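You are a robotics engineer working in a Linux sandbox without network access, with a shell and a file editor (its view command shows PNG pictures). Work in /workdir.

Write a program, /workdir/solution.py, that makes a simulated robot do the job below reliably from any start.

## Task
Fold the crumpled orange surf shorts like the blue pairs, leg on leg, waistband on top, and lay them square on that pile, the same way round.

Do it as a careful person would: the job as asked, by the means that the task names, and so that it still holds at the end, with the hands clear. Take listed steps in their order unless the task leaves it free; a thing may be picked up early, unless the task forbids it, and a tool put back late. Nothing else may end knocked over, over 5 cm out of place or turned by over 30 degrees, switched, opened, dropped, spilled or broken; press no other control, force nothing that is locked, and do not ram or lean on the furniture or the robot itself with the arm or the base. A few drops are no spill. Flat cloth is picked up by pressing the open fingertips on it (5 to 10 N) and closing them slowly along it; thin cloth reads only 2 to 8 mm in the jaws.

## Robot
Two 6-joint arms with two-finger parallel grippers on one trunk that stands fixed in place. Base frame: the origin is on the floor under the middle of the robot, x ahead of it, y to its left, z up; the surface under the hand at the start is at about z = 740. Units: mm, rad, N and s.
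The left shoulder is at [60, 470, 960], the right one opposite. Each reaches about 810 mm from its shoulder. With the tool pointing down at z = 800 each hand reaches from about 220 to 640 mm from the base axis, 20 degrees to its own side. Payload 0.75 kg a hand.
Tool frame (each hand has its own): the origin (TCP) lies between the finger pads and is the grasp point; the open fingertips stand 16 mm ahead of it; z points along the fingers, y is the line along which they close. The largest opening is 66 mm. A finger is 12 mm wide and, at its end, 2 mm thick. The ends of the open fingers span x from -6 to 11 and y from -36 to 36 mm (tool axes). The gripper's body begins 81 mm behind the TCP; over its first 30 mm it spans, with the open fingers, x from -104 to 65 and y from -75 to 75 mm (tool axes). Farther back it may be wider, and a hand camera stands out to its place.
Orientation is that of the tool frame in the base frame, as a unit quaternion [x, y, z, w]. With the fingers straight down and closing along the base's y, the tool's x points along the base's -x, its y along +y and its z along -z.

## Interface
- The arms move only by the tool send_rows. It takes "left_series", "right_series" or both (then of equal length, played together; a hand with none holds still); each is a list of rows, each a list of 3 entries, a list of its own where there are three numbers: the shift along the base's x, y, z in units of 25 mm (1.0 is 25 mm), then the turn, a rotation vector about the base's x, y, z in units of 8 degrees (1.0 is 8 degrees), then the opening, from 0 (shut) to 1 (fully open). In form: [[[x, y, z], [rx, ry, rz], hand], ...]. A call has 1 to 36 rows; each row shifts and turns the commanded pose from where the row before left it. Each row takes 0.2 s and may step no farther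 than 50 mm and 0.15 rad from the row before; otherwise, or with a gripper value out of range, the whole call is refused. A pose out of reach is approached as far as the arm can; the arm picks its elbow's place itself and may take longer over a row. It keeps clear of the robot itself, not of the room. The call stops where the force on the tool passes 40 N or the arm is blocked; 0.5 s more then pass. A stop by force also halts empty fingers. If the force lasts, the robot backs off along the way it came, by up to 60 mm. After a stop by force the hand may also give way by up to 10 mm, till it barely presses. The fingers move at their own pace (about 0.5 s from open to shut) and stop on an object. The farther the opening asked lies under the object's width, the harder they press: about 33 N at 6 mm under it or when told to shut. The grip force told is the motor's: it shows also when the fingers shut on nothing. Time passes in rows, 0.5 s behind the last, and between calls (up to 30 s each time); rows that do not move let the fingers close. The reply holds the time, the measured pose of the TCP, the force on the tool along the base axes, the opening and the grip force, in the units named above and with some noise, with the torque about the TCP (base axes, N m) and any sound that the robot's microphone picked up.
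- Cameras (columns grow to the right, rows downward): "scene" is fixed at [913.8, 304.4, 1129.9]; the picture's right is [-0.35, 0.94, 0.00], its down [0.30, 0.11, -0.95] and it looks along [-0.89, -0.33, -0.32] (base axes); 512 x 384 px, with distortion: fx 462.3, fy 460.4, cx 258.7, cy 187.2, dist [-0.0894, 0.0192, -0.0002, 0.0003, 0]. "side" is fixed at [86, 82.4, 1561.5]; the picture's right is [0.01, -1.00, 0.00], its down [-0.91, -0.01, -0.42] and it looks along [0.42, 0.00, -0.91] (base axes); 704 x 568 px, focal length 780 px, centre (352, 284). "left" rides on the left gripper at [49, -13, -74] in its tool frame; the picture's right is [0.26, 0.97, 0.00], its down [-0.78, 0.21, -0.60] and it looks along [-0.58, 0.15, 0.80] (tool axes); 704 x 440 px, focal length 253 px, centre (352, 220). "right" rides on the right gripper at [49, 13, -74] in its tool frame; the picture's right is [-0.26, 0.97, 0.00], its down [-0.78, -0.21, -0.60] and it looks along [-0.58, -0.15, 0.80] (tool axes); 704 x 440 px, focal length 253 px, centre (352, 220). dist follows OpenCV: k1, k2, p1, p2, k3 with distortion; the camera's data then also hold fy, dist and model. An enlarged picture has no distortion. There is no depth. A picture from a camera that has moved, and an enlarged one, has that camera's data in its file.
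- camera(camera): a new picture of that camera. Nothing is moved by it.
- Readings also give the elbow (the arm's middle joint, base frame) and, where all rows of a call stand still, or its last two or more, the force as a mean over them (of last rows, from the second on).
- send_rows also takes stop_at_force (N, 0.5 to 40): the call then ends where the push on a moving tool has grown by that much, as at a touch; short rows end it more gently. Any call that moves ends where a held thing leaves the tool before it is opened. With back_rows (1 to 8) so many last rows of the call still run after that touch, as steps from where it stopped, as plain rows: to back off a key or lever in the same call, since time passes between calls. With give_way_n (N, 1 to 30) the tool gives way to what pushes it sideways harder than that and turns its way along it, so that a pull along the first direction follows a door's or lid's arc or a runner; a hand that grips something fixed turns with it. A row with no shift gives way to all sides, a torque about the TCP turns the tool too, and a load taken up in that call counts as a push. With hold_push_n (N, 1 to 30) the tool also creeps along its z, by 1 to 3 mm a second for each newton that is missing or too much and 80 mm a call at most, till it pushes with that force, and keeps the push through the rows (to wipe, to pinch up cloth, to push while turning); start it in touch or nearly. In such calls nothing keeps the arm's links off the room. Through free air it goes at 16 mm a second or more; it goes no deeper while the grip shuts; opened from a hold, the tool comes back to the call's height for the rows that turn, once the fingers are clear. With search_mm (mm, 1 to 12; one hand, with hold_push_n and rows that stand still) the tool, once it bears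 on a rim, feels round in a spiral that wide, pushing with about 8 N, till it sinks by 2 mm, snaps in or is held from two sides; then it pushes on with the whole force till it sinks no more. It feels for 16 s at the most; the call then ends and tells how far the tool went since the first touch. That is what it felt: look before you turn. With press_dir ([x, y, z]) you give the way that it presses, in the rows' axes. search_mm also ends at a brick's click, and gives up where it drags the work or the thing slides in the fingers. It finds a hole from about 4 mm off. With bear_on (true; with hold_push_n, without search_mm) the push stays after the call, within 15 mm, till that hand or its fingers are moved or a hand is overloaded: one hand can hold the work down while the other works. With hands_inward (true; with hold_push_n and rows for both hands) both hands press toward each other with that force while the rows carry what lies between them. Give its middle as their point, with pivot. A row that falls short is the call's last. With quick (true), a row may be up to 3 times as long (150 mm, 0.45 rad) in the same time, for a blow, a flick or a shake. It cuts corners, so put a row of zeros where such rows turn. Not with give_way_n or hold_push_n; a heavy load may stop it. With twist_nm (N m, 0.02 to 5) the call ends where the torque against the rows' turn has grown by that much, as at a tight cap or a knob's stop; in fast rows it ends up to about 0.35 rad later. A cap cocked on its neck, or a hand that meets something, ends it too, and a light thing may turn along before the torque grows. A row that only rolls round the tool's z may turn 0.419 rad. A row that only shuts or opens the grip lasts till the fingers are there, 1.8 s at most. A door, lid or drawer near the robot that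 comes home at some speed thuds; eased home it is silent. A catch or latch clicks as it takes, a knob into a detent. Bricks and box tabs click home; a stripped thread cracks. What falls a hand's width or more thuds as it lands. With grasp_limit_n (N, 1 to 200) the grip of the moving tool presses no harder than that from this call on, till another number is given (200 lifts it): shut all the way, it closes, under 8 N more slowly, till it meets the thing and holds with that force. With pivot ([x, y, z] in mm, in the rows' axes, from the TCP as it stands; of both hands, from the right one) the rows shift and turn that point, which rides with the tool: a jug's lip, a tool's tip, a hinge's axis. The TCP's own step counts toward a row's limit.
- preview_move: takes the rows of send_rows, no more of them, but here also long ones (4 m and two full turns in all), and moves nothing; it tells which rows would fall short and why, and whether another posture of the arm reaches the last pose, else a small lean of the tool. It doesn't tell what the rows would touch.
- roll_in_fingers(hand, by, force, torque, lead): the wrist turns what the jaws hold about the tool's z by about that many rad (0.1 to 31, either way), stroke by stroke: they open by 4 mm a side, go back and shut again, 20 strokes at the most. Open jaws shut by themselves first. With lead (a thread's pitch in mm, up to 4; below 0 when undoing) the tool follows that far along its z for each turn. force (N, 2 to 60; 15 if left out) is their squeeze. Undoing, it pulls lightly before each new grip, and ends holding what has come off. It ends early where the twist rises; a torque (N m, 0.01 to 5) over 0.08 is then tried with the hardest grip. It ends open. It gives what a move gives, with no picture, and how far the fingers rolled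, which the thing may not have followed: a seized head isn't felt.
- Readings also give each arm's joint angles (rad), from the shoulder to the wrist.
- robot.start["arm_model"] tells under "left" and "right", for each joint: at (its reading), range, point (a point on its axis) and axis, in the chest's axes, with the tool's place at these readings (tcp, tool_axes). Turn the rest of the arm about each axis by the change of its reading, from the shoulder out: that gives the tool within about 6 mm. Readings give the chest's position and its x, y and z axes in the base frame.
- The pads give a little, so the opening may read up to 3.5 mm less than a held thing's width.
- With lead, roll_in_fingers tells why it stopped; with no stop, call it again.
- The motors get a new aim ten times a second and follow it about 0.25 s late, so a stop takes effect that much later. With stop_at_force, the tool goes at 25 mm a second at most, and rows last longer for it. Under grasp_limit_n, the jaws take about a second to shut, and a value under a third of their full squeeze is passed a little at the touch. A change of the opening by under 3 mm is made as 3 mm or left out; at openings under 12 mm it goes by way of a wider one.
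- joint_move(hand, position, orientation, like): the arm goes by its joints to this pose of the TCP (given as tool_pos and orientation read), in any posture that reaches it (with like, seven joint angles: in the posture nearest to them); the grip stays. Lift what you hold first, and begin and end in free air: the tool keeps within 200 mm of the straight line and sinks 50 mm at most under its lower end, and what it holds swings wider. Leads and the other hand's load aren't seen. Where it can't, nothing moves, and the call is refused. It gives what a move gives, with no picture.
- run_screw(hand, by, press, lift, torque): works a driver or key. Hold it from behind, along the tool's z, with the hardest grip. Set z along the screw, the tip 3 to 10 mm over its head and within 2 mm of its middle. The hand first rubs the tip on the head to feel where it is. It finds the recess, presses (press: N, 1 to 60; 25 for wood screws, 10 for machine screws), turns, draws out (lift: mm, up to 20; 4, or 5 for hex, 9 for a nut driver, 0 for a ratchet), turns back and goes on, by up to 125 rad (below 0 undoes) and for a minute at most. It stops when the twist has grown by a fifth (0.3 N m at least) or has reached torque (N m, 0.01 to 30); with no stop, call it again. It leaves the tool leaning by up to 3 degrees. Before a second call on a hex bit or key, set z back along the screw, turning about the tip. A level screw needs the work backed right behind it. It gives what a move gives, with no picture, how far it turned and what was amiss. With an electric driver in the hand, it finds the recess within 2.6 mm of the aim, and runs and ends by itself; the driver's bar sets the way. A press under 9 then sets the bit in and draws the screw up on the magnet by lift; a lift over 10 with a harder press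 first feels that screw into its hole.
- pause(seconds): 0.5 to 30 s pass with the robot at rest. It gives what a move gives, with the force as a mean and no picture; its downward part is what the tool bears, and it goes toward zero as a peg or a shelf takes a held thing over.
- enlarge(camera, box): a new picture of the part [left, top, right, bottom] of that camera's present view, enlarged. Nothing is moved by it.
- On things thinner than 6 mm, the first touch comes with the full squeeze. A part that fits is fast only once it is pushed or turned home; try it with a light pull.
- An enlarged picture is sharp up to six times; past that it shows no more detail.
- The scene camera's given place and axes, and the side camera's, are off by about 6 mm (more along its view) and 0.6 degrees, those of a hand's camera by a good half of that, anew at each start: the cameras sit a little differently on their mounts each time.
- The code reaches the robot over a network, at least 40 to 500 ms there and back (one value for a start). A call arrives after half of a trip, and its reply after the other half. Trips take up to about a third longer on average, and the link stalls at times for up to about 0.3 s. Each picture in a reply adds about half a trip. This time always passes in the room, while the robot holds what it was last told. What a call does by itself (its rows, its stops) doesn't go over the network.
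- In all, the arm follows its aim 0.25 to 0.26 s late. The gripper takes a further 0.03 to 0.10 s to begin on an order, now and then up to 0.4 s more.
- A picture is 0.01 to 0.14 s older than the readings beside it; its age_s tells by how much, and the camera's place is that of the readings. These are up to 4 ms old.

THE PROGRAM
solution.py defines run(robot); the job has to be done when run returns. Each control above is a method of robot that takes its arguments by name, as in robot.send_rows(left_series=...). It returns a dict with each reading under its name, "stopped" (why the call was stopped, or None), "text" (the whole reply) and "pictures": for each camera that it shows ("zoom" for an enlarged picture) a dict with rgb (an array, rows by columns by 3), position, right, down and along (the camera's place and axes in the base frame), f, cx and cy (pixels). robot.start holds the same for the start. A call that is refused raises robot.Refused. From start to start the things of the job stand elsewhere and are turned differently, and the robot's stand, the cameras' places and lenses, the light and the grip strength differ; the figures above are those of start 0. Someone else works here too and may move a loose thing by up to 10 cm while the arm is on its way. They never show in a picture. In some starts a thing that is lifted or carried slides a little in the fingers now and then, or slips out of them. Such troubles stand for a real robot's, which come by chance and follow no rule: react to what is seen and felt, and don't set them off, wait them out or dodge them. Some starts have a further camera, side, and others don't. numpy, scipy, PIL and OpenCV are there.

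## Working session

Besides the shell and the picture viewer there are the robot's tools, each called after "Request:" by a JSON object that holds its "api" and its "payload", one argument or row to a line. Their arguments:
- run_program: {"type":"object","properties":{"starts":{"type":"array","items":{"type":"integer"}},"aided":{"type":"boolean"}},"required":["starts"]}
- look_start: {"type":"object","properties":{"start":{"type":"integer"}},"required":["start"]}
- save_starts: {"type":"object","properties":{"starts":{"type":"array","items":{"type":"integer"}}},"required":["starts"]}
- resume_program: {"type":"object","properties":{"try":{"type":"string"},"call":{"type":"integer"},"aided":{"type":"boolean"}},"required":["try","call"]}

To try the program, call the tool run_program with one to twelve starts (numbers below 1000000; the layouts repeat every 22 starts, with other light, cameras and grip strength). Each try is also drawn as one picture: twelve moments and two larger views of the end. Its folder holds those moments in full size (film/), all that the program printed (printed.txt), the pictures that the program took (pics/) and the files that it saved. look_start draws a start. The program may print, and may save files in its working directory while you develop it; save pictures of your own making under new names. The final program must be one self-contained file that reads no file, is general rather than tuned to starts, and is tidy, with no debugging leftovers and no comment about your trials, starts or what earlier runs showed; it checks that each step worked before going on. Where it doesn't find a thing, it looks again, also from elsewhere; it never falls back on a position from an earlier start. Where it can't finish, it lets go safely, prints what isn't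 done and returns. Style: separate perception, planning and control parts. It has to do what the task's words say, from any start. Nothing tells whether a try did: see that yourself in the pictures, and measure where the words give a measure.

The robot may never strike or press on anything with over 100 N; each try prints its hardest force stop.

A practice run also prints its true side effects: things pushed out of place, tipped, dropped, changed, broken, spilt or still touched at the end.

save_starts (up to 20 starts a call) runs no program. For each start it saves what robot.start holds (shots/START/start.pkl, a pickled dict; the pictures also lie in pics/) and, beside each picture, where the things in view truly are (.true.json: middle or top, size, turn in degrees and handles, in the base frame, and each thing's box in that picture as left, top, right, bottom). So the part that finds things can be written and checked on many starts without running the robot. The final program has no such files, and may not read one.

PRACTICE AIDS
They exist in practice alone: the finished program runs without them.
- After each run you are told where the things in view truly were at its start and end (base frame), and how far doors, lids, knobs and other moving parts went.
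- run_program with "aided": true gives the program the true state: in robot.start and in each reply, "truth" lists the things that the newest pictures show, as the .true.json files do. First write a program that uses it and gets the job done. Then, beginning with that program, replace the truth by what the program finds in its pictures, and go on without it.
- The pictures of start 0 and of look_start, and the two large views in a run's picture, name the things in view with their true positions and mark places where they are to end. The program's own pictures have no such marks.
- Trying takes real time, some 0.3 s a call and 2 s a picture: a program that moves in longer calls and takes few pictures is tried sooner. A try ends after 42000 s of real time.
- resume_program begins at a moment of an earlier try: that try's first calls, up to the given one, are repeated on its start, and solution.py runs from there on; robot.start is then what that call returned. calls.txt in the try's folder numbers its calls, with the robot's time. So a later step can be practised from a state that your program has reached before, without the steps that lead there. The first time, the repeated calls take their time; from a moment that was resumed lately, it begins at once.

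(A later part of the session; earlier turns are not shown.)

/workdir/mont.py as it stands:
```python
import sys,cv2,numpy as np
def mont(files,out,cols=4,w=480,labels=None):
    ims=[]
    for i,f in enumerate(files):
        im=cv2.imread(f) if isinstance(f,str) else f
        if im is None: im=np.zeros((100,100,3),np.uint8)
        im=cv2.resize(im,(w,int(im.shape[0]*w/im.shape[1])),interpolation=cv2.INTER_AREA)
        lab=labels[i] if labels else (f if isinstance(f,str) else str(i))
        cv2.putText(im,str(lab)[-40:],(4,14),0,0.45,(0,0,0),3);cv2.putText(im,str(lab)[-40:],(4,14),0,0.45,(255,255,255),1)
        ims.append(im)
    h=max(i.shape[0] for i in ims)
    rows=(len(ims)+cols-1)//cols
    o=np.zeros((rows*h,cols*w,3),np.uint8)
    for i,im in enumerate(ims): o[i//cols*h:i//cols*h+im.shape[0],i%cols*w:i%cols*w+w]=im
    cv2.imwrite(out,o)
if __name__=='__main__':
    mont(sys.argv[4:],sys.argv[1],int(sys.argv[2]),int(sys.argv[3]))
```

View /workdir/tmp/m1.png

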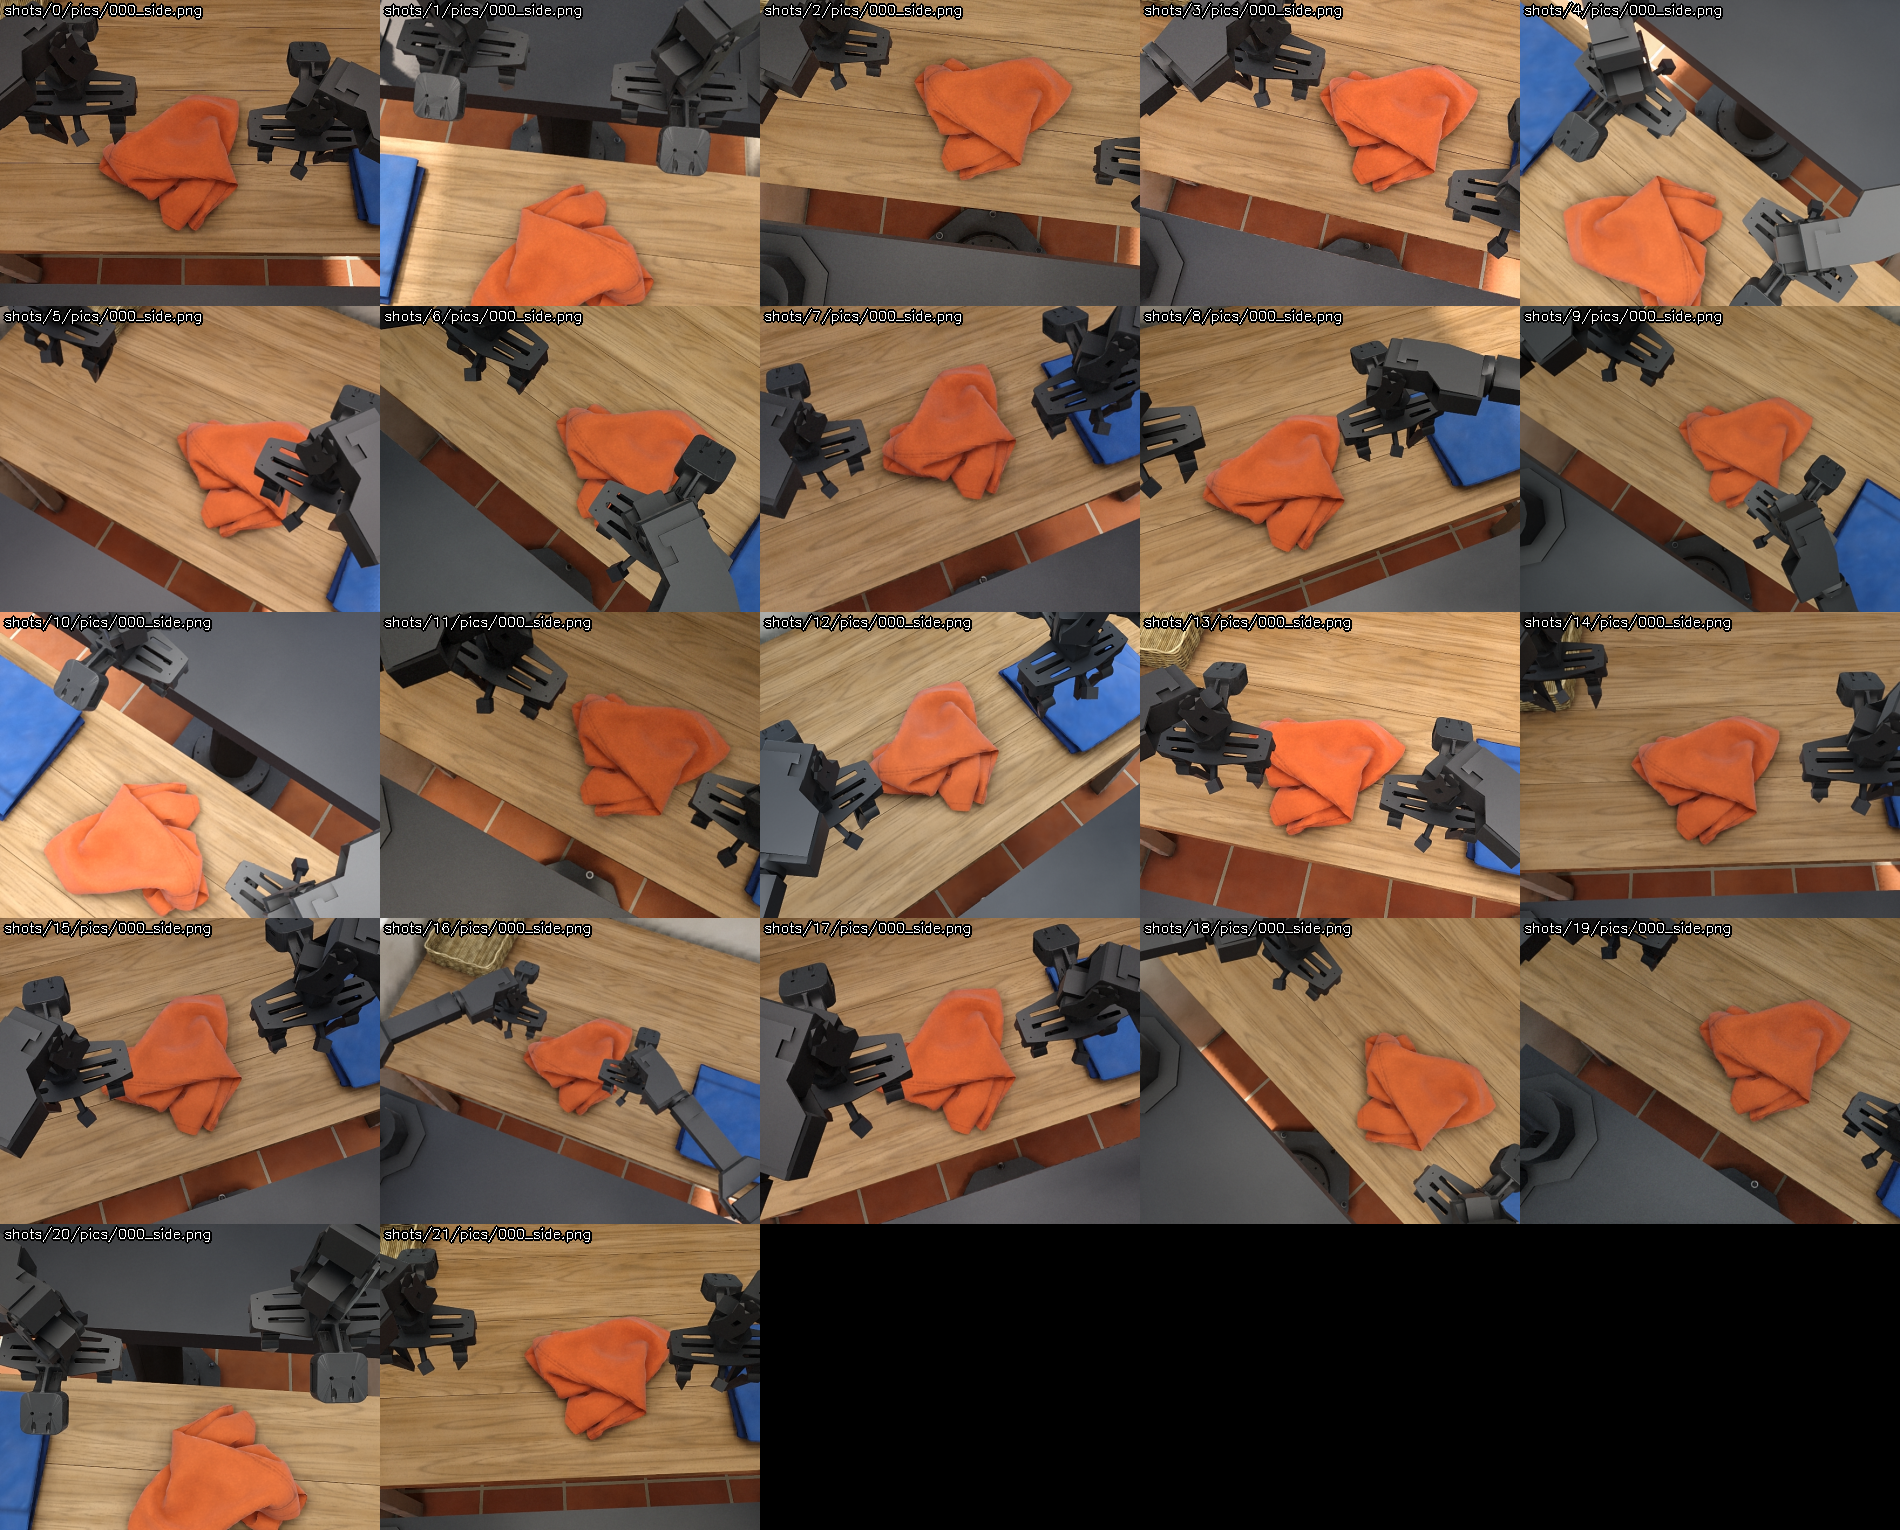

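View /workdir/tmp/m2.png

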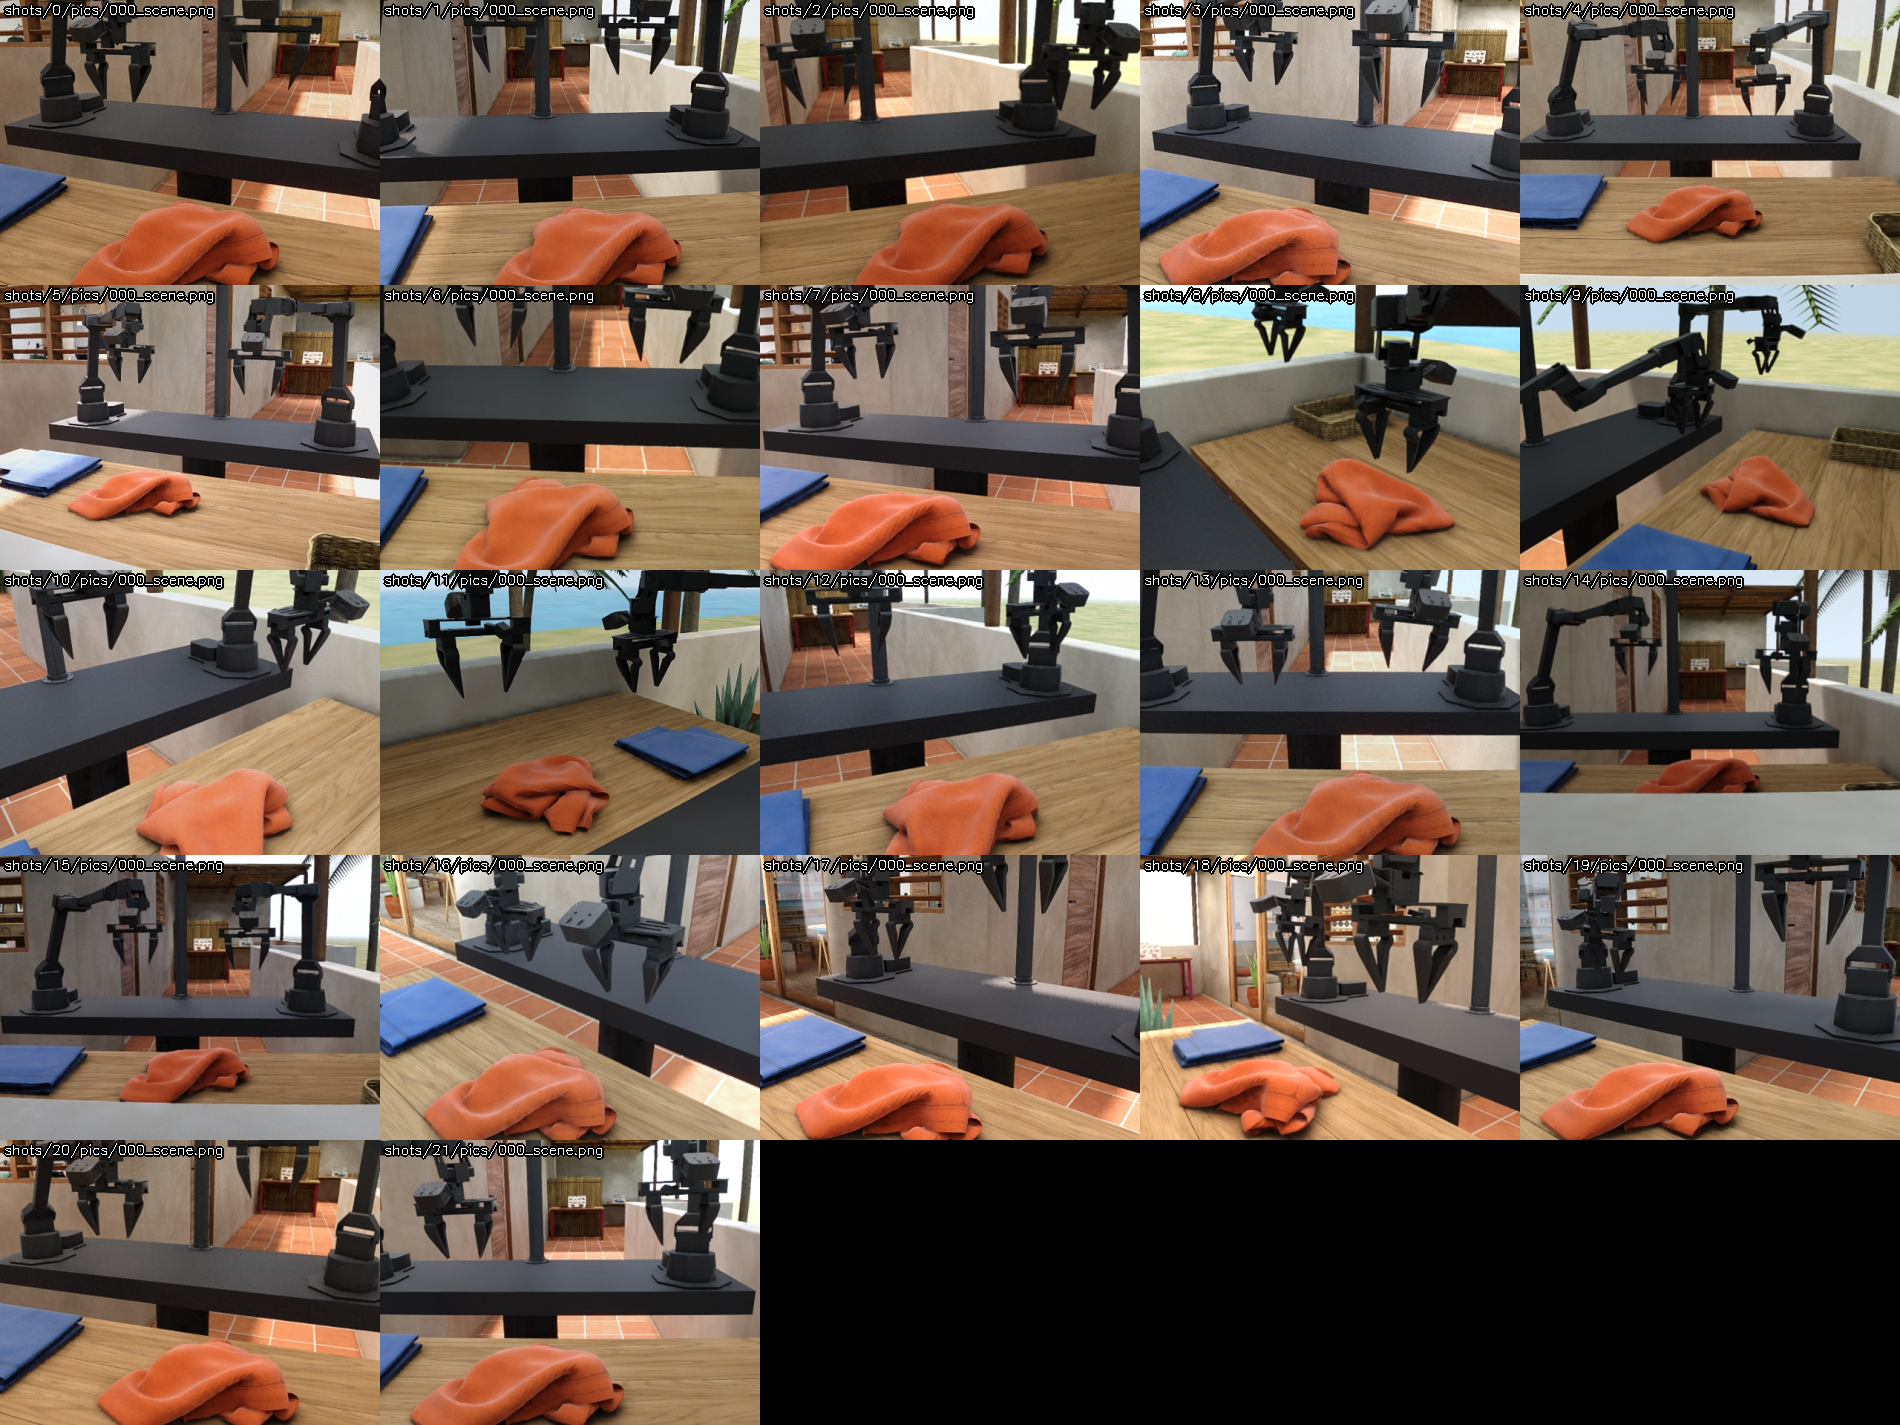

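```bash
cd /workdir; python3 -c "
import pickle,json,numpy as np
np.set_printoptions(suppress=True,precision=0,linewidth=200)
for i in range(22):
    s=pickle.load(open(f'shots/{i}/start.pkl','rb'))
    t=json.load(open(f'shots/{i}/pics/000_side.true.json'))
    o=[x for x in t['things'] if x['name'].startswith('orange')][0]
    c=np.array(o['centre']);n=np.array(o['neck'])-c
    p=s['pictures']
    print(i,c,round(np.degrees(np.arctan2(n[1],n[0]))),(np.array(o['own_corners'])-c).ravel(), 'side',p['side']['position'],round(p['side']['f']),p['side']['rgb'].shape,'scene',p['scene']['position'],round(p['scene']['f']),p['scene']['rgb'].shape, 'f',p['left']['f'],p['right']['f'],p['left']['rgb'].shape)
names=set()
import glob
for f in glob.glob('shots/*/pics/*.true.json'):
    for x in json.load(open(f))['things']:
        if not x['name'].startswith('orange'): names.add((x['name'],tuple(x['centre']),tuple(x.get('size',[])),x.get('yaw')))
for n in sorted(names): print(n)
"
```

```text
0 [443. 123. 767.] 89 [ 49. -31. -26.  24.  91. -26.  36.  35. -14.  88.  13. -26.] side [  86.   82. 1562.] 780 (568, 704, 3) scene [ 914.  304. 1130.] 462 (384, 512, 3) f 252.9 252.9 (440, 704, 3)
1 [471.  75. 767.] 72 [ 37. -43. -26.  50.  80. -26.  45.  23. -14.  87. -14. -26.] side [ 560.   82. 1569.] 780 (568, 704, 3) scene [ 972.  -16. 1126.] 463 (384, 512, 3) f 252.9 252.9 (440, 704, 3)
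2 [464. 117. 767.] 63 [ 31. -49. -26.  62.  72. -26.  48.  15. -14.  85. -27. -26.] side [ 278.  156. 1638.] 780 (568, 704, 3) scene [ 987.  -46. 1116.] 485 (384, 512, 3) f 252.9 252.9 (440, 704, 3)
3 [474.  66. 767.] 73 [ 39. -42. -26.  48.  82. -26.  45.  24. -14.  88. -12. -26.] side [ 194.  126. 1594.] 780 (568, 704, 3) scene [ 917.  381. 1103.] 472 (384, 512, 3) f 252.9 252.9 (440, 704, 3)
4 [513.  61. 767.] 61 [ 30. -50. -26.  64.  70. -26.  49.  14. -14.  84. -29. -26.] side [ 414.  116. 1620.] 780 (568, 704, 3) scene [1348.   72. 1218.] 485 (384, 512, 3) f 252.9 252.9 (440, 704, 3)
5 [480.   6. 767.] 82 [ 46. -36. -26.  34.  88. -26.  40.  31. -14.  90.   3. -26.] side [ 121.  -73. 1570.] 780 (568, 704, 3) scene [1274.  449. 1154.] 485 (384, 512, 3) f 252.9 252.9 (440, 704, 3)
6 [447.  39. 767.] 89 [ 49. -30. -26.  24.  91. -26.  36.  35. -14.  88.  13. -26.] side [ 190.  -24. 1584.] 780 (568, 704, 3) scene [ 926.  120. 1206.] 485 (384, 512, 3) f 252.9 252.9 (440, 704, 3)
7 [488.  18. 767.] 87 [ 48. -32. -26.  27.  90. -26.  37.  33. -14.  88.  10. -26.] side [ 148.  149. 1585.] 780 (568, 704, 3) scene [ 974.  280. 1049.] 463 (384, 512, 3) f 252.9 252.9 (440, 704, 3)
8 [451.  93. 767.] 75 [ 40. -41. -26.  46.  83. -26.  44.  25. -14.  88.  -9. -26.] side [  73.  110. 1554.] 780 (568, 704, 3) scene [ -31. -415. 1204.] 485 (384, 512, 3) f 252.9 252.9 (440, 704, 3)
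9 [478. 160. 767.] 95 [ 52. -25. -26.  13.  93. -26.  32.  39. -14.  86.  23. -26.] side [ 286.  120. 1612.] 656 (568, 704, 3) scene [ 749. -726. 1195.] 485 (384, 512, 3) f 252.9 252.9 (440, 704, 3)
10 [464.  24. 767.] 76 [ 41. -40. -26.  43.  84. -26.  43.  27. -14.  89.  -6. -26.] side [ 470.  138. 1596.] 780 (568, 704, 3) scene [ 803. -317. 1205.] 485 (384, 512, 3) f 252.9 252.9 (440, 704, 3)
11 [469.  63. 767.] 71 [ 36. -44. -26.  51.  80. -26.  45.  22. -14.  87. -15. -26.] side [ 185.   57. 1592.] 780 (568, 704, 3) scene [-153.  438. 1211.] 485 (384, 512, 3) f 252.9 252.9 (440, 704, 3)
12 [491.   3. 767.] 80 [ 43. -37. -26.  38.  87. -26.  41.  29. -14.  89.  -1. -26.] side [ 135.  207. 1573.] 780 (568, 704, 3) scene [ 940. -202. 1133.] 454 (384, 512, 3) f 252.9 252.9 (440, 704, 3)
13 [498. 135. 767.] 66 [ 33. -47. -26.  58.  75. -26.  47.  18. -14.  86. -23. -26.] side [ 156.   27. 1573.] 780 (568, 704, 3) scene [1012.   92. 1141.] 474 (384, 512, 3) f 252.9 252.9 (440, 704, 3)
14 [448. 134. 767.] 71 [ 38. -44. -26.  51.  80. -26.  46.  22. -14.  88. -14. -26.] side [  78.  130. 1589.] 780 (568, 704, 3) scene [1368.  145. 1091.] 485 (384, 512, 3) f 252.9 252.9 (440, 704, 3)
15 [465.  72. 767.] 84 [ 46. -35. -26.  32.  88. -26.  39.  31. -14.  89.   5. -26.] side [ 143.  136. 1577.] 780 (568, 704, 3) scene [1330.  113. 1110.] 485 (384, 512, 3) f 252.9 252.9 (440, 704, 3)
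16 [455.  94. 767.] 96 [ 52. -24. -26.  13.  93. -26.  32.  39. -14.  86.  23. -26.] side [  24.  -55. 1900.] 780 (568, 704, 3) scene [ 790.  464. 1208.] 485 (384, 512, 3) f 252.9 252.9 (440, 704, 3)
17 [437. 127. 767.] 82 [ 46. -36. -26.  35.  88. -26.  40.  30. -14.  89.   2. -26.] side [ 199.  197. 1586.] 780 (568, 704, 3) scene [ 809.  541. 1108.] 485 (384, 512, 3) f 252.9 252.9 (440, 704, 3)
18 [476.  23. 767.] 77 [ 42. -40. -26.  43.  85. -26.  43.  27. -14.  89.  -6. -26.] side [ 275.  100. 1620.] 691 (568, 704, 3) scene [ 728.  637. 1049.] 485 (384, 512, 3) f 252.9 252.9 (440, 704, 3)
19 [452. 200. 767.] 93 [ 52. -27. -26.  17.  93. -26.  34.  37. -14.  87.  19. -26.] side [ 177.  163. 1635.] 780 (568, 704, 3) scene [ 893.  616. 1068.] 485 (384, 512, 3) f 252.9 252.9 (440, 704, 3)
20 [452. 207. 767.] 70 [ 36. -44. -26.  51.  79. -26.  45.  22. -14.  87. -16. -26.] side [ 568.  146. 1572.] 780 (568, 704, 3) scene [ 942.  317. 1137.] 465 (384, 512, 3) f 252.9 252.9 (440, 704, 3)
21 [482.  81. 767.] 65 [ 33. -47. -26.  59.  74. -26.  47.  18. -14.  86. -23. -26.] side [  81.  150. 1565.] 780 (568, 704, 3) scene [1001.  164. 1080.] 456 (384, 512, 3) f 252.9 252.9 (440, 704, 3)
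('folded blue shorts', (428.0, -413.0, 748.0), (317.0, 278.0, 16.0), -91.0)
('folded blue shorts', (428.0, -363.0, 748.0), (317.0, 278.0, 16.0), -91.0)
('folded blue shorts', (428.0, -313.0, 748.0), (317.0, 278.0, 16.0), -91.0)
('folded blue shorts', (436.0, -410.0, 764.0), (317.0, 278.0, 16.0), -89.0)
('folded blue shorts', (436.0, -360.0, 764.0), (317.0, 278.0, 16.0), -89.0)
('folded blue shorts', (436.0, -310.0, 764.0), (317.0, 278.0, 16.0), -89.0)
('folded blue shorts', (478.0, -363.0, 748.0), (317.0, 278.0, 16.0), -91.0)
('folded blue shorts', (486.0, -360.0, 764.0), (317.0, 278.0, 16.0), -89.0)
('shallow washing basket', (770.0, 550.0, 775.0), (230.0, 300.0, 70.0), -90.0)
```

```bash
cd /workdir; python3 mont.py tmp/m1.png 4 480 $(for i in $(seq 0 19); do echo shots/$i/pics/000_right.png; done)
```

```text
(no output)
```

View /workdir/tmp/m1.png

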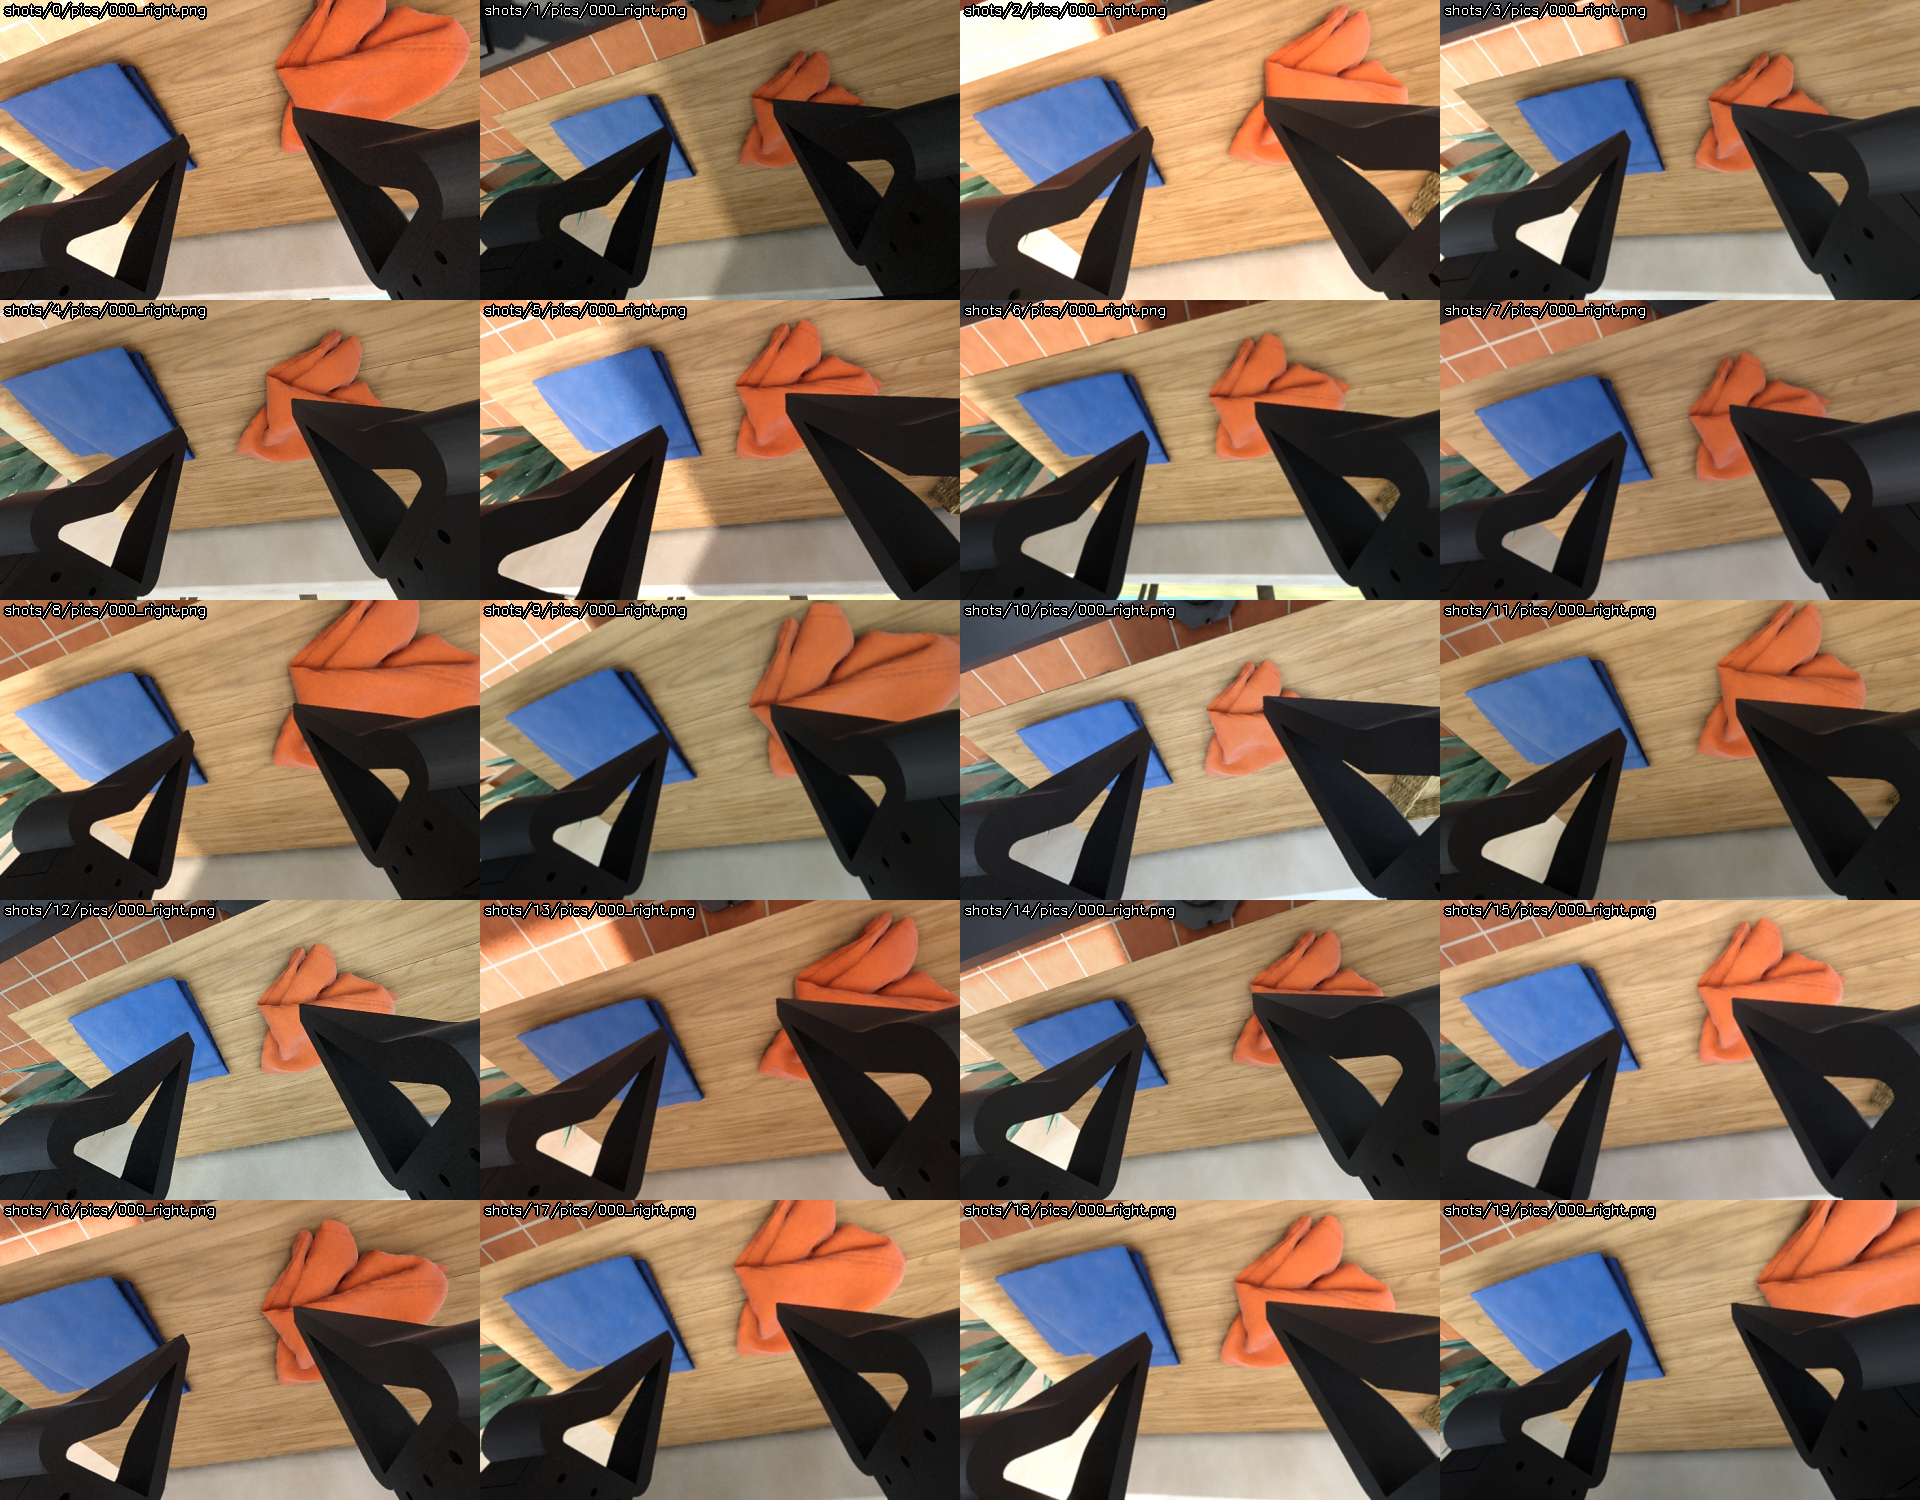

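```bash
cd /workdir; mkdir -p exp; cat > exp/lib0.py <<'E'
import numpy as np, cv2, time, pickle
from scipy.spatial.transform import Rotation as Rot
np.set_printoptions(suppress=True,precision=1,linewidth=200)
DOWN=np.diag([-1.,1,-1])
SH={'left':np.array([60,470,960.]),'right':np.array([60,-470,960.])}
def rz(d): return Rot.from_euler('z',d,degrees=True).as_matrix()
def ori(yaw=0,lean=0,ldir=None):
    """yaw: turn about the vertical; lean: fingers tip toward heading ldir"""
    if ldir is None: ldir=yaw
    ax=np.array([np.sin(np.radians(ldir)),-np.cos(np.radians(ldir)),0])
    return Rot.from_rotvec(ax*np.radians(lean)).as_matrix()@rz(yaw)@DOWN
class Bot:
    def __init__(s,robot):
        s.r=robot; s.last=robot.start; s.cmd={}; s.g={}
        for h in SH:
            s.cmd[h]=s.meas(h); s.g[h]=1.0 if s.last[h+'_opening']>30 else 0.0
    def meas(s,h): return np.array(s.last[h+'_tool_pos'],float),Rot.from_quat(s.last[h+'_orientation']).as_matrix()
    def show(s,tag=''):
        l=s.last
        o=f"{tag} t={l['time']} stop={l['stopped']}"
        for h in SH:
            p,R=s.meas(h); e=np.degrees(Rot.from_matrix(R@s.cmd[h][1].T).as_rotvec())
            o+=f"\n   {h[0]} p={p} err={p-s.cmd[h][0]} rot={e} F={l[h+'_force']} op={l[h+'_opening']} gf={l[h+'_grip_force']}"
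        for t in l.get('truth',[]) or []:
            if isinstance(t,dict) and t['name'].startswith('orange'): o+=f"\n   {t}"
        print(o,flush=True)
    def go(s,left=None,right=None,step=40,n=None,tail=0,**kw):
        T={h:t for h,t in (('left',left),('right',right)) if t is not None}
        N=1; D={}
        for h,t in T.items():
            p=s.cmd[h][0] if t[0] is None else np.array(t[0],float); R=s.cmd[h][1] if t[1] is None else t[1]
            g=t[2] if len(t)>2 and t[2] is not None else s.g[h]
            dp=p-s.cmd[h][0]; dr=Rot.from_matrix(R@s.cmd[h][1].T).as_rotvec()
            N=max(N,int(np.ceil(np.linalg.norm(dp)/step)),int(np.ceil(np.linalg.norm(dr)/0.14)))
            D[h]=(dp,dr,p,R,g)
        if n: N=max(N,n)
        rows={h:[[(d[0]/N/25).tolist(),(np.degrees(d[1])/N/8).tolist(),float(s.g[h]+(d[4]-s.g[h])*(i+1)/N)] for i in range(N)]+[[[0,0,0],[0,0,0],float(d[4])]]*tail for h,d in D.items()}
        for k in range(0,N+tail,36):
            s.last=s.r.send_rows(**{h+'_series':v[k:k+36] for h,v in rows.items()},**kw)
        for h,d in D.items(): s.cmd[h]=(d[2],d[3]); s.g[h]=d[4]
        return s.last
    def sync(s,h): s.cmd[h]=s.meas(h)
E
cat exp/lib0.py - > solution.py <<'E'
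def run(robot):
    b=Bot(robot); t0=time.time()
    print([a for a in dir(robot) if not a.startswith('_')])
    print(robot.start.keys())
    r=b.go(left=([400,420,1100],ori(-20,0)),right=([380,-400,1080],ori(0,-15))); b.show('a'); print(r['text'],r.keys(),r.get('pictures',{}).keys(),time.time()-t0)
    r=robot.camera(camera='right'); print(r['text'],r.keys(),time.time()-t0)
    r=robot.camera(camera='side')
    robot.enlarge(camera='side',box=[170,150,470,440])
    r=b.go(right=([400,-400,1000],ori(0,-35),0)); b.show('b')
    r=robot.camera(camera='right')
    r=b.go(right=([400,-400,1000],ori(0,-35),1)); b.show('b')
    r=robot.camera(camera='right')
    r=robot.enlarge(camera='right',box=[100,0,500,250]); print(r['text'], {k:v for k,v in r['pictures']['zoom'].items() if k!='rgb'},r['pictures']['zoom']['rgb'].shape)
    r=b.go(right=([350,-400,900],ori(0,10),1)); b.show('c')
    r=robot.camera(camera='right')
    r=b.go(right=([436,-300,900],ori(-90,0),1)); b.show('c')
    r=robot.camera(camera='right')
    r=robot.preview_move(right_series=[[[20,0,0],[0,0,0],1]]); print(r)
    print(time.time()-t0)
E
```

```text
(no output)
```

Request:
{"api": "run_program", "payload": {
  "starts": [0],
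  "aided": true
}}

```text
start 0: the program ran to its end; ended at 13 s after 14 calls; force stops 0; side effects: none; picture: runs/004_start0/film.png
truly, at the start (base frame, mm): orange surf shorts middle [443.0, 123.0, 767.0], its own corners (two of the hem, then the upper outer ends) [[492.0, 92.0, 741.0], [467.0, 214.0, 741.0], [479.0, 158.0, 753.0], [531.0, 136.0, 741.0]], the middle of its top edge [446.0, 265.0, 773.0], 24% lying open; folded blue shorts middle [436.0, -410.0, 764.0], turned -89.0 degrees; folded blue shorts middle [428.0, -413.0, 748.0], turned -91.0 degrees
truly, at the end (base frame, mm): orange surf shorts middle [443.0, 123.0, 767.0], its own corners (two of the hem, then the upper outer ends) [[492.0, 92.0, 741.0], [467.0, 214.0, 741.0], [479.0, 158.0, 753.0], [531.0, 136.0, 741.0]], the middle of its top edge [446.0, 265.0, 773.0], 24% lying open; folded blue shorts middle [436.0, -410.0, 764.0], turned -89.0 degrees; folded blue shorts middle [428.0, -413.0, 748.0], turned -91.0 degrees
 136.0, 741.0]], 'lies_open': 0.24, 'neck': [446.0, 265.0, 773.0]}
1.76 times; it has an f, cx and cy of its own {'position': array([ 400.3, -386.9, 1091.5]), 'right': array([ 0.2,  1. , -0.1]), 'down': array([ 1. , -0.2,  0. ]), 'along': array([ 0. , -0.1, -1. ]), 'f': 445.1, 'cx': 443.5, 'cy': 387.2, 'age_s': 0.03} (440, 704, 3)
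c t=9.1 stop=None
   l p=[ 401.2  418.4 1097.6] err=[ 1.2 -1.6 -2.4] rot=[-0.7  1.1 -0. ] F=[-1.0, -0.3, -2.2] op=65.9 gf=0.1
   r p=[ 350.6 -402.7  904.6] err=[ 0.6 -2.7  4.6] rot=[1.  0.7 0.2] F=[4.2, -0.1, 0.0] op=65.9 gf=0.0
   {'name': 'orange surf shorts', 'centre': [443.0, 123.0, 767.0], 'corners': [[292.0, 80.0, 754.0], [572.0, -22.0, 745.0], [604.0, 78.0, 742.0], [423.0, 272.0, 760.0]], 'top_z': 825.0, 'own_corners': [[492.0, 92.0, 741.0], [467.0, 214.0, 741.0], [479.0, 158.0, 753.0], [531.0, 136.0, 741.0]], 'lies_open': 0.24, 'neck': [446.0, 265.0, 773.0]}
c t=12.5 stop=None
   l p=[ 401.3  418.6 1098. ] err=[ 1.3 -1.4 -2. ] rot=[-0.9  1.  -0. ] F=[-0.4, -0.3, -1.3] op=65.9 gf=0.2
   r p=[ 432.9 -305.7  902.7] err=[-3.1 -5.7  2.7] rot=[-1.6 -0.2 -0. ] F=[-4.3, -3.6, 0.0] op=65.9 gf=0.0
   {'name': 'orange surf shorts', 'centre': [443.0, 123.0, 767.0], 'corners': [[292.0, 80.0, 754.0], [572.0, -22.0, 745.0], [604.0, 78.0, 742.0], [423.0, 272.0, 760.0]], 'top_z': 825.0, 'own_corners': [[492.0, 92.0, 741.0], [467.0, 214.0, 741.0], [479.0, 158.0, 753.0], [531.0, 136.0, 741.0]], 'lies_open': 0.24, 'neck': [446.0, 265.0, 773.0]}
{'stopped': None, 'text': 'right hand would fall short: row 1 (row 1: the arm is stretched; short by 312.0 mm and 0.0 rad; no clear posture reaches the last pose from here)', 'right hand would fall short': 'row 1 (row 1: the arm is stretched; short by 312.0 mm and 0.0 rad; no clear posture reaches the last pose from here)', 'truth': [{'name': 'orange surf shorts', 'centre': [443.0, 123.0, 767.0], 'corners': [[292.0, 80.0, 754.0], [572.0, -22.0, 745.0], [604.0, 78.0, 742.0], [423.0, 272.0, 760.0]], 'top_z': 825.0, 'own_corners': [[492.0, 92.0, 741.0], [467.0, 214.0, 741.0], [479.0, 158.0, 753.0], [531.0, 136.0, 741.0]], 'lies_open': 0.24, 'neck':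 [446.0, 265.0, 773.0]}, {'name': 'folded blue shorts', 'centre': [436.0, -410.0, 764.0], 'size': [317.0, 278.0, 16.0], 'yaw': -89.0, 'tilt': 0, 'foot_top_z': [756.0, 772.0]}, {'name': 'folded blue shorts', 'centre': [428.0, -413.0, 748.0], 'size': [317.0, 278.0, 16.0], 'yaw': -91.0, 'tilt': 0, 'foot_top_z': [737.0, 758.0]}], 'pictures': {}}
51.338834047317505
```

```bash
cd /workdir; ls runs/004_start0 runs/004_start0/*/; cat runs/004_start0/calls.txt; cut -c1-700 runs/004_start0/printed.txt | grep -v "'name'" | head -80
```

```text
runs/004_start0:
calls.txt
film
film.png
pics
printed.txt
solution.py

runs/004_start0/film/:
00_0s.png
01_0s.png
02_5s.png
03_5s.png
04_5s.png
05_5s.png
06_13s.png
07_13s.png
08_13s.png
09_13s.png
10_13s.png
11_13s.png

runs/004_start0/pics/:
000_left.json
000_left.png
000_right.json
000_right.png
000_scene.json
000_scene.png
000_side.json
000_side.png
002_right.json
002_right.png
003_side.json
003_side.png
004_zoom.json
004_zoom.png
006_right.json
006_right.png
009_right.json
009_right.png
010_zoom.json
010_zoom.png
012_right.json
012_right.png
015_right.json
015_right.png
1 2.6 s send_rows
2 2.8 s camera
3 3.1 s camera
4 3.4 s enlarge
5 4.8 s send_rows
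6 5.0 s camera
7 6.5 s send_rows
8 6.7 s camera
9 7.0 s enlarge
10 9.1 s send_rows
11 9.3 s camera
12 12.5 s send_rows
13 12.7 s camera
14 13.0 s preview_move
['Refused', 'start']
dict_keys(['stopped', 'text', 'time', 'left_tool_pos', 'left_orientation', 'left_force', 'left_ft_torque', 'left_opening', 'left_grip_force', 'left_joint angles', 'left_elbow', 'right_tool_pos', 'right_orientation', 'right_force', 'right_ft_torque', 'right_opening', 'right_grip_force', 'right_joint angles', 'right_elbow', 'chest position', 'chest axes', 'truth', 'pictures', 'arm_model'])
a t=2.6 stop=None
   l p=[ 401.   418.3 1095.4] err=[ 1.  -1.7 -4.6] rot=[-0.7  1.1  0.1] F=[-1.5, -0.3, -2.8] op=65.9 gf=0.3
   r p=[ 380.4 -398.3 1078.5] err=[ 0.4  1.7 -1.5] rot=[ 0.8  1.2 -0.4] F=[-1.3, 0.2, -3.6] op=65.9 gf=0.0
time: 2.6
left_tool_pos: [401.0, 418.3, 1095.4]
left_orientation: [0.173, 0.985, -0.008, -0.008]
left_force: [-1.5, -0.3, -2.8]
left_ft_torque: [0.03, -0.06, 0.04]
left_opening: 65.9
left_grip_force: 0.3
left_joint angles: [0.141, -0.03, 0.0, 1.489, 0.017, 1.702, -0.204]
left_elbow: [110.0, 463.0, 1262.1]
right_tool_pos: [380.4, -398.3, 1078.5]
right_orientation: [0.003, 0.99, 0.007, -0.141]
right_force: [-1.3, 0.2, -3.6]
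right_ft_torque: [0.0, -0.05, -0.09]
right_opening: 65.9
right_grip_force: 0.0
right_joint angles: [0.182, 0.077, 0.0, 1.442, 0.068, 1.899, 0.199]
right_elbow: [140.9, -454.9, 1253.8]
left joints allow a turn about the tool's z of: [2.793, -3.142]
right joints allow a turn about the tool's z of: [2.793, -3.142]
chest position: [0.2, 0.1, 960.0]
chest axes: [[1.0, 0.0, 0.0], [0.0, 1.0, 0.0], [0.0, 0.0, 1.0]] dict_keys(['stopped', 'text', 'time', 'left_tool_pos', 'left_orientation', 'left_force', 'left_ft_torque', 'left_opening', 'left_grip_force', 'left_joint angles', 'left_elbow', 'right_tool_pos', 'right_orientation', 'right_force', 'right_ft_torque', 'right_opening', 'right_grip_force', 'right_joint angles', 'right_elbow', "left joints allow a turn about the tool's z of", "right joints allow a turn about the tool's z of", 'chest position', 'chest axes', 'truth', 'pictures']) dict_keys([]) 8.639300107955933
taken dict_keys(['stopped', 'text', 'taken', 'truth', 'pictures']) 11.23197865486145
b t=4.8 stop=None
   l p=[ 401.1  418.2 1096.7] err=[ 1.1 -1.8 -3.3] rot=[-0.7  1.2 -0. ] F=[-1.5, -0.1, -2.9] op=65.9 gf=0.0
   r p=[ 397.2 -399.3 1003.6] err=[-2.8  0.7  3.6] rot=[ 0.6  0.  -0.8] F=[-6.2, -0.6, -1.5] op=0.0 gf=23.3
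b t=6.5 stop=None
   l p=[ 401.2  418.2 1097. ] err=[ 1.2 -1.8 -3. ] rot=[-0.7  1.1 -0. ] F=[-1.3, -0.2, -2.4] op=65.9 gf=0.0
   r p=[ 397.8 -399.2 1003.1] err=[-2.2  0.8  3.1] rot=[ 0.6  0.2 -0.8] F=[-3.9, -0.8, -0.9] op=65.9 gf=0.0
1.76 times; it has an f, cx and cy of its own {'position': array([ 400.3, -386.9, 1091.5]), 'right': array([ 0.2,  1. , -0.1]), 'down': array([ 1. , -0.2,  0. ]), 'along': array([ 0. , -0.1, -1. ]), 'f': 445.1, 'cx': 443.5, 'cy': 387.2, 'age_s': 0.03} (440, 704, 3)
c t=9.1 stop=None
   l p=[ 401.2  418.4 1097.6] err=[ 1.2 -1.6 -2.4] rot=[-0.7  1.1 -0. ] F=[-1.0, -0.3, -2.2] op=65.9 gf=0.1
   r p=[ 350.6 -402.7  904.6] err=[ 0.6 -2.7  4.6] rot=[1.  0.7 0.2] F=[4.2, -0.1, 0.0] op=65.9 gf=0.0
c t=12.5 stop=None
   l p=[ 401.3  418.6 1098. ] err=[ 1.3 -1.4 -2. ] rot=[-0.9  1.  -0. ] F=[-0.4, -0.3, -1.3] op=65.9 gf=0.2
   r p=[ 432.9 -305.7  902.7] err=[-3.1 -5.7  2.7] rot=[-1.6 -0.2 -0. ] F=[-4.3, -3.6, 0.0] op=65.9 gf=0.0
51.338834047317505
```

View /workdir/runs/004_start0/film.png

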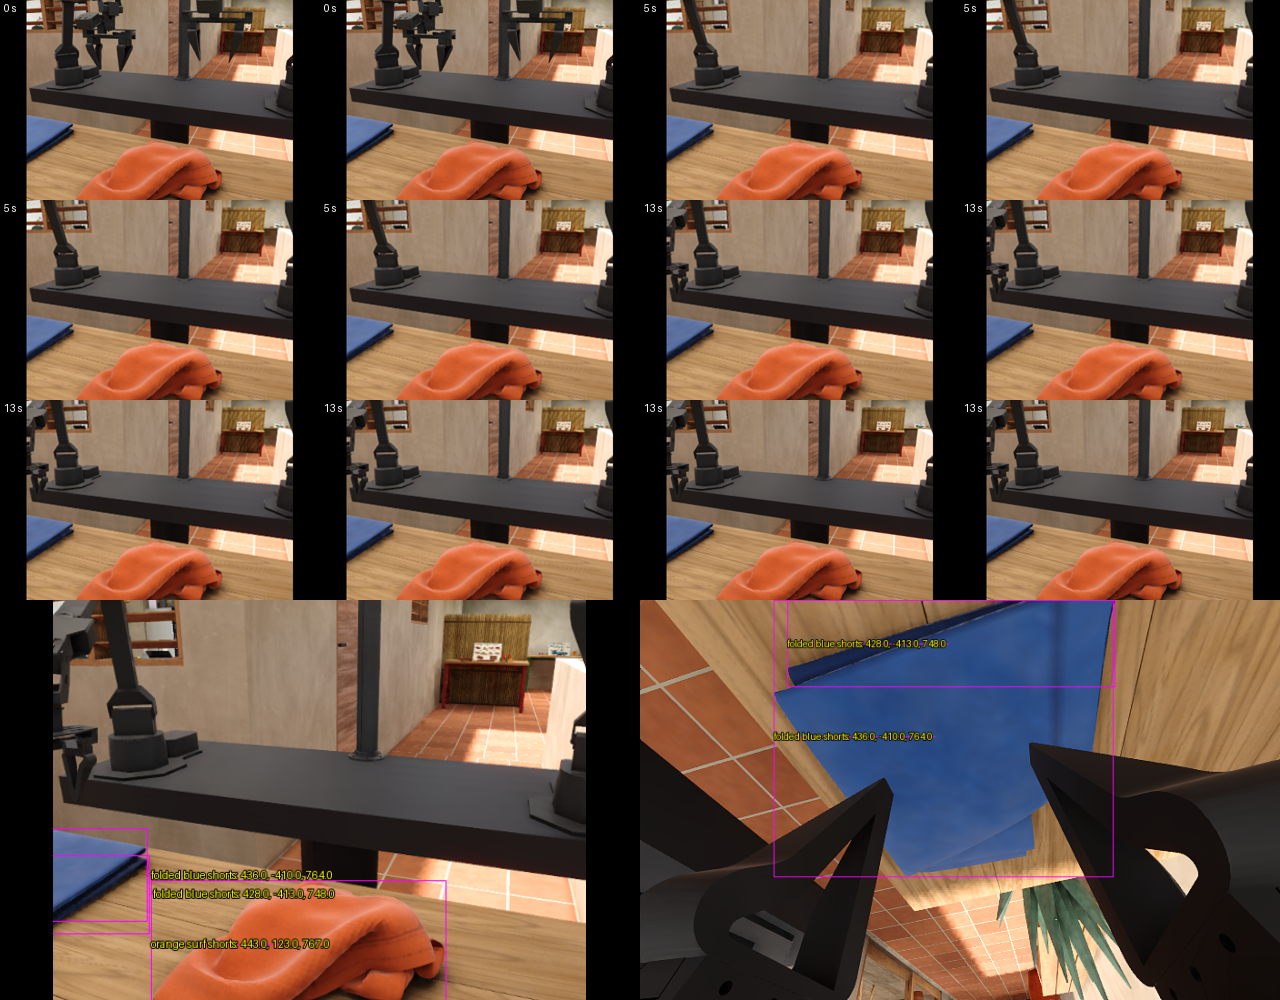

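```bash
cd /workdir; P=runs/004_start0/pics; python3 mont.py tmp/m1.png 2 900 $P/002_right.png $P/006_right.png $P/010_zoom.png $P/012_right.png
```

```text
(no output)
```

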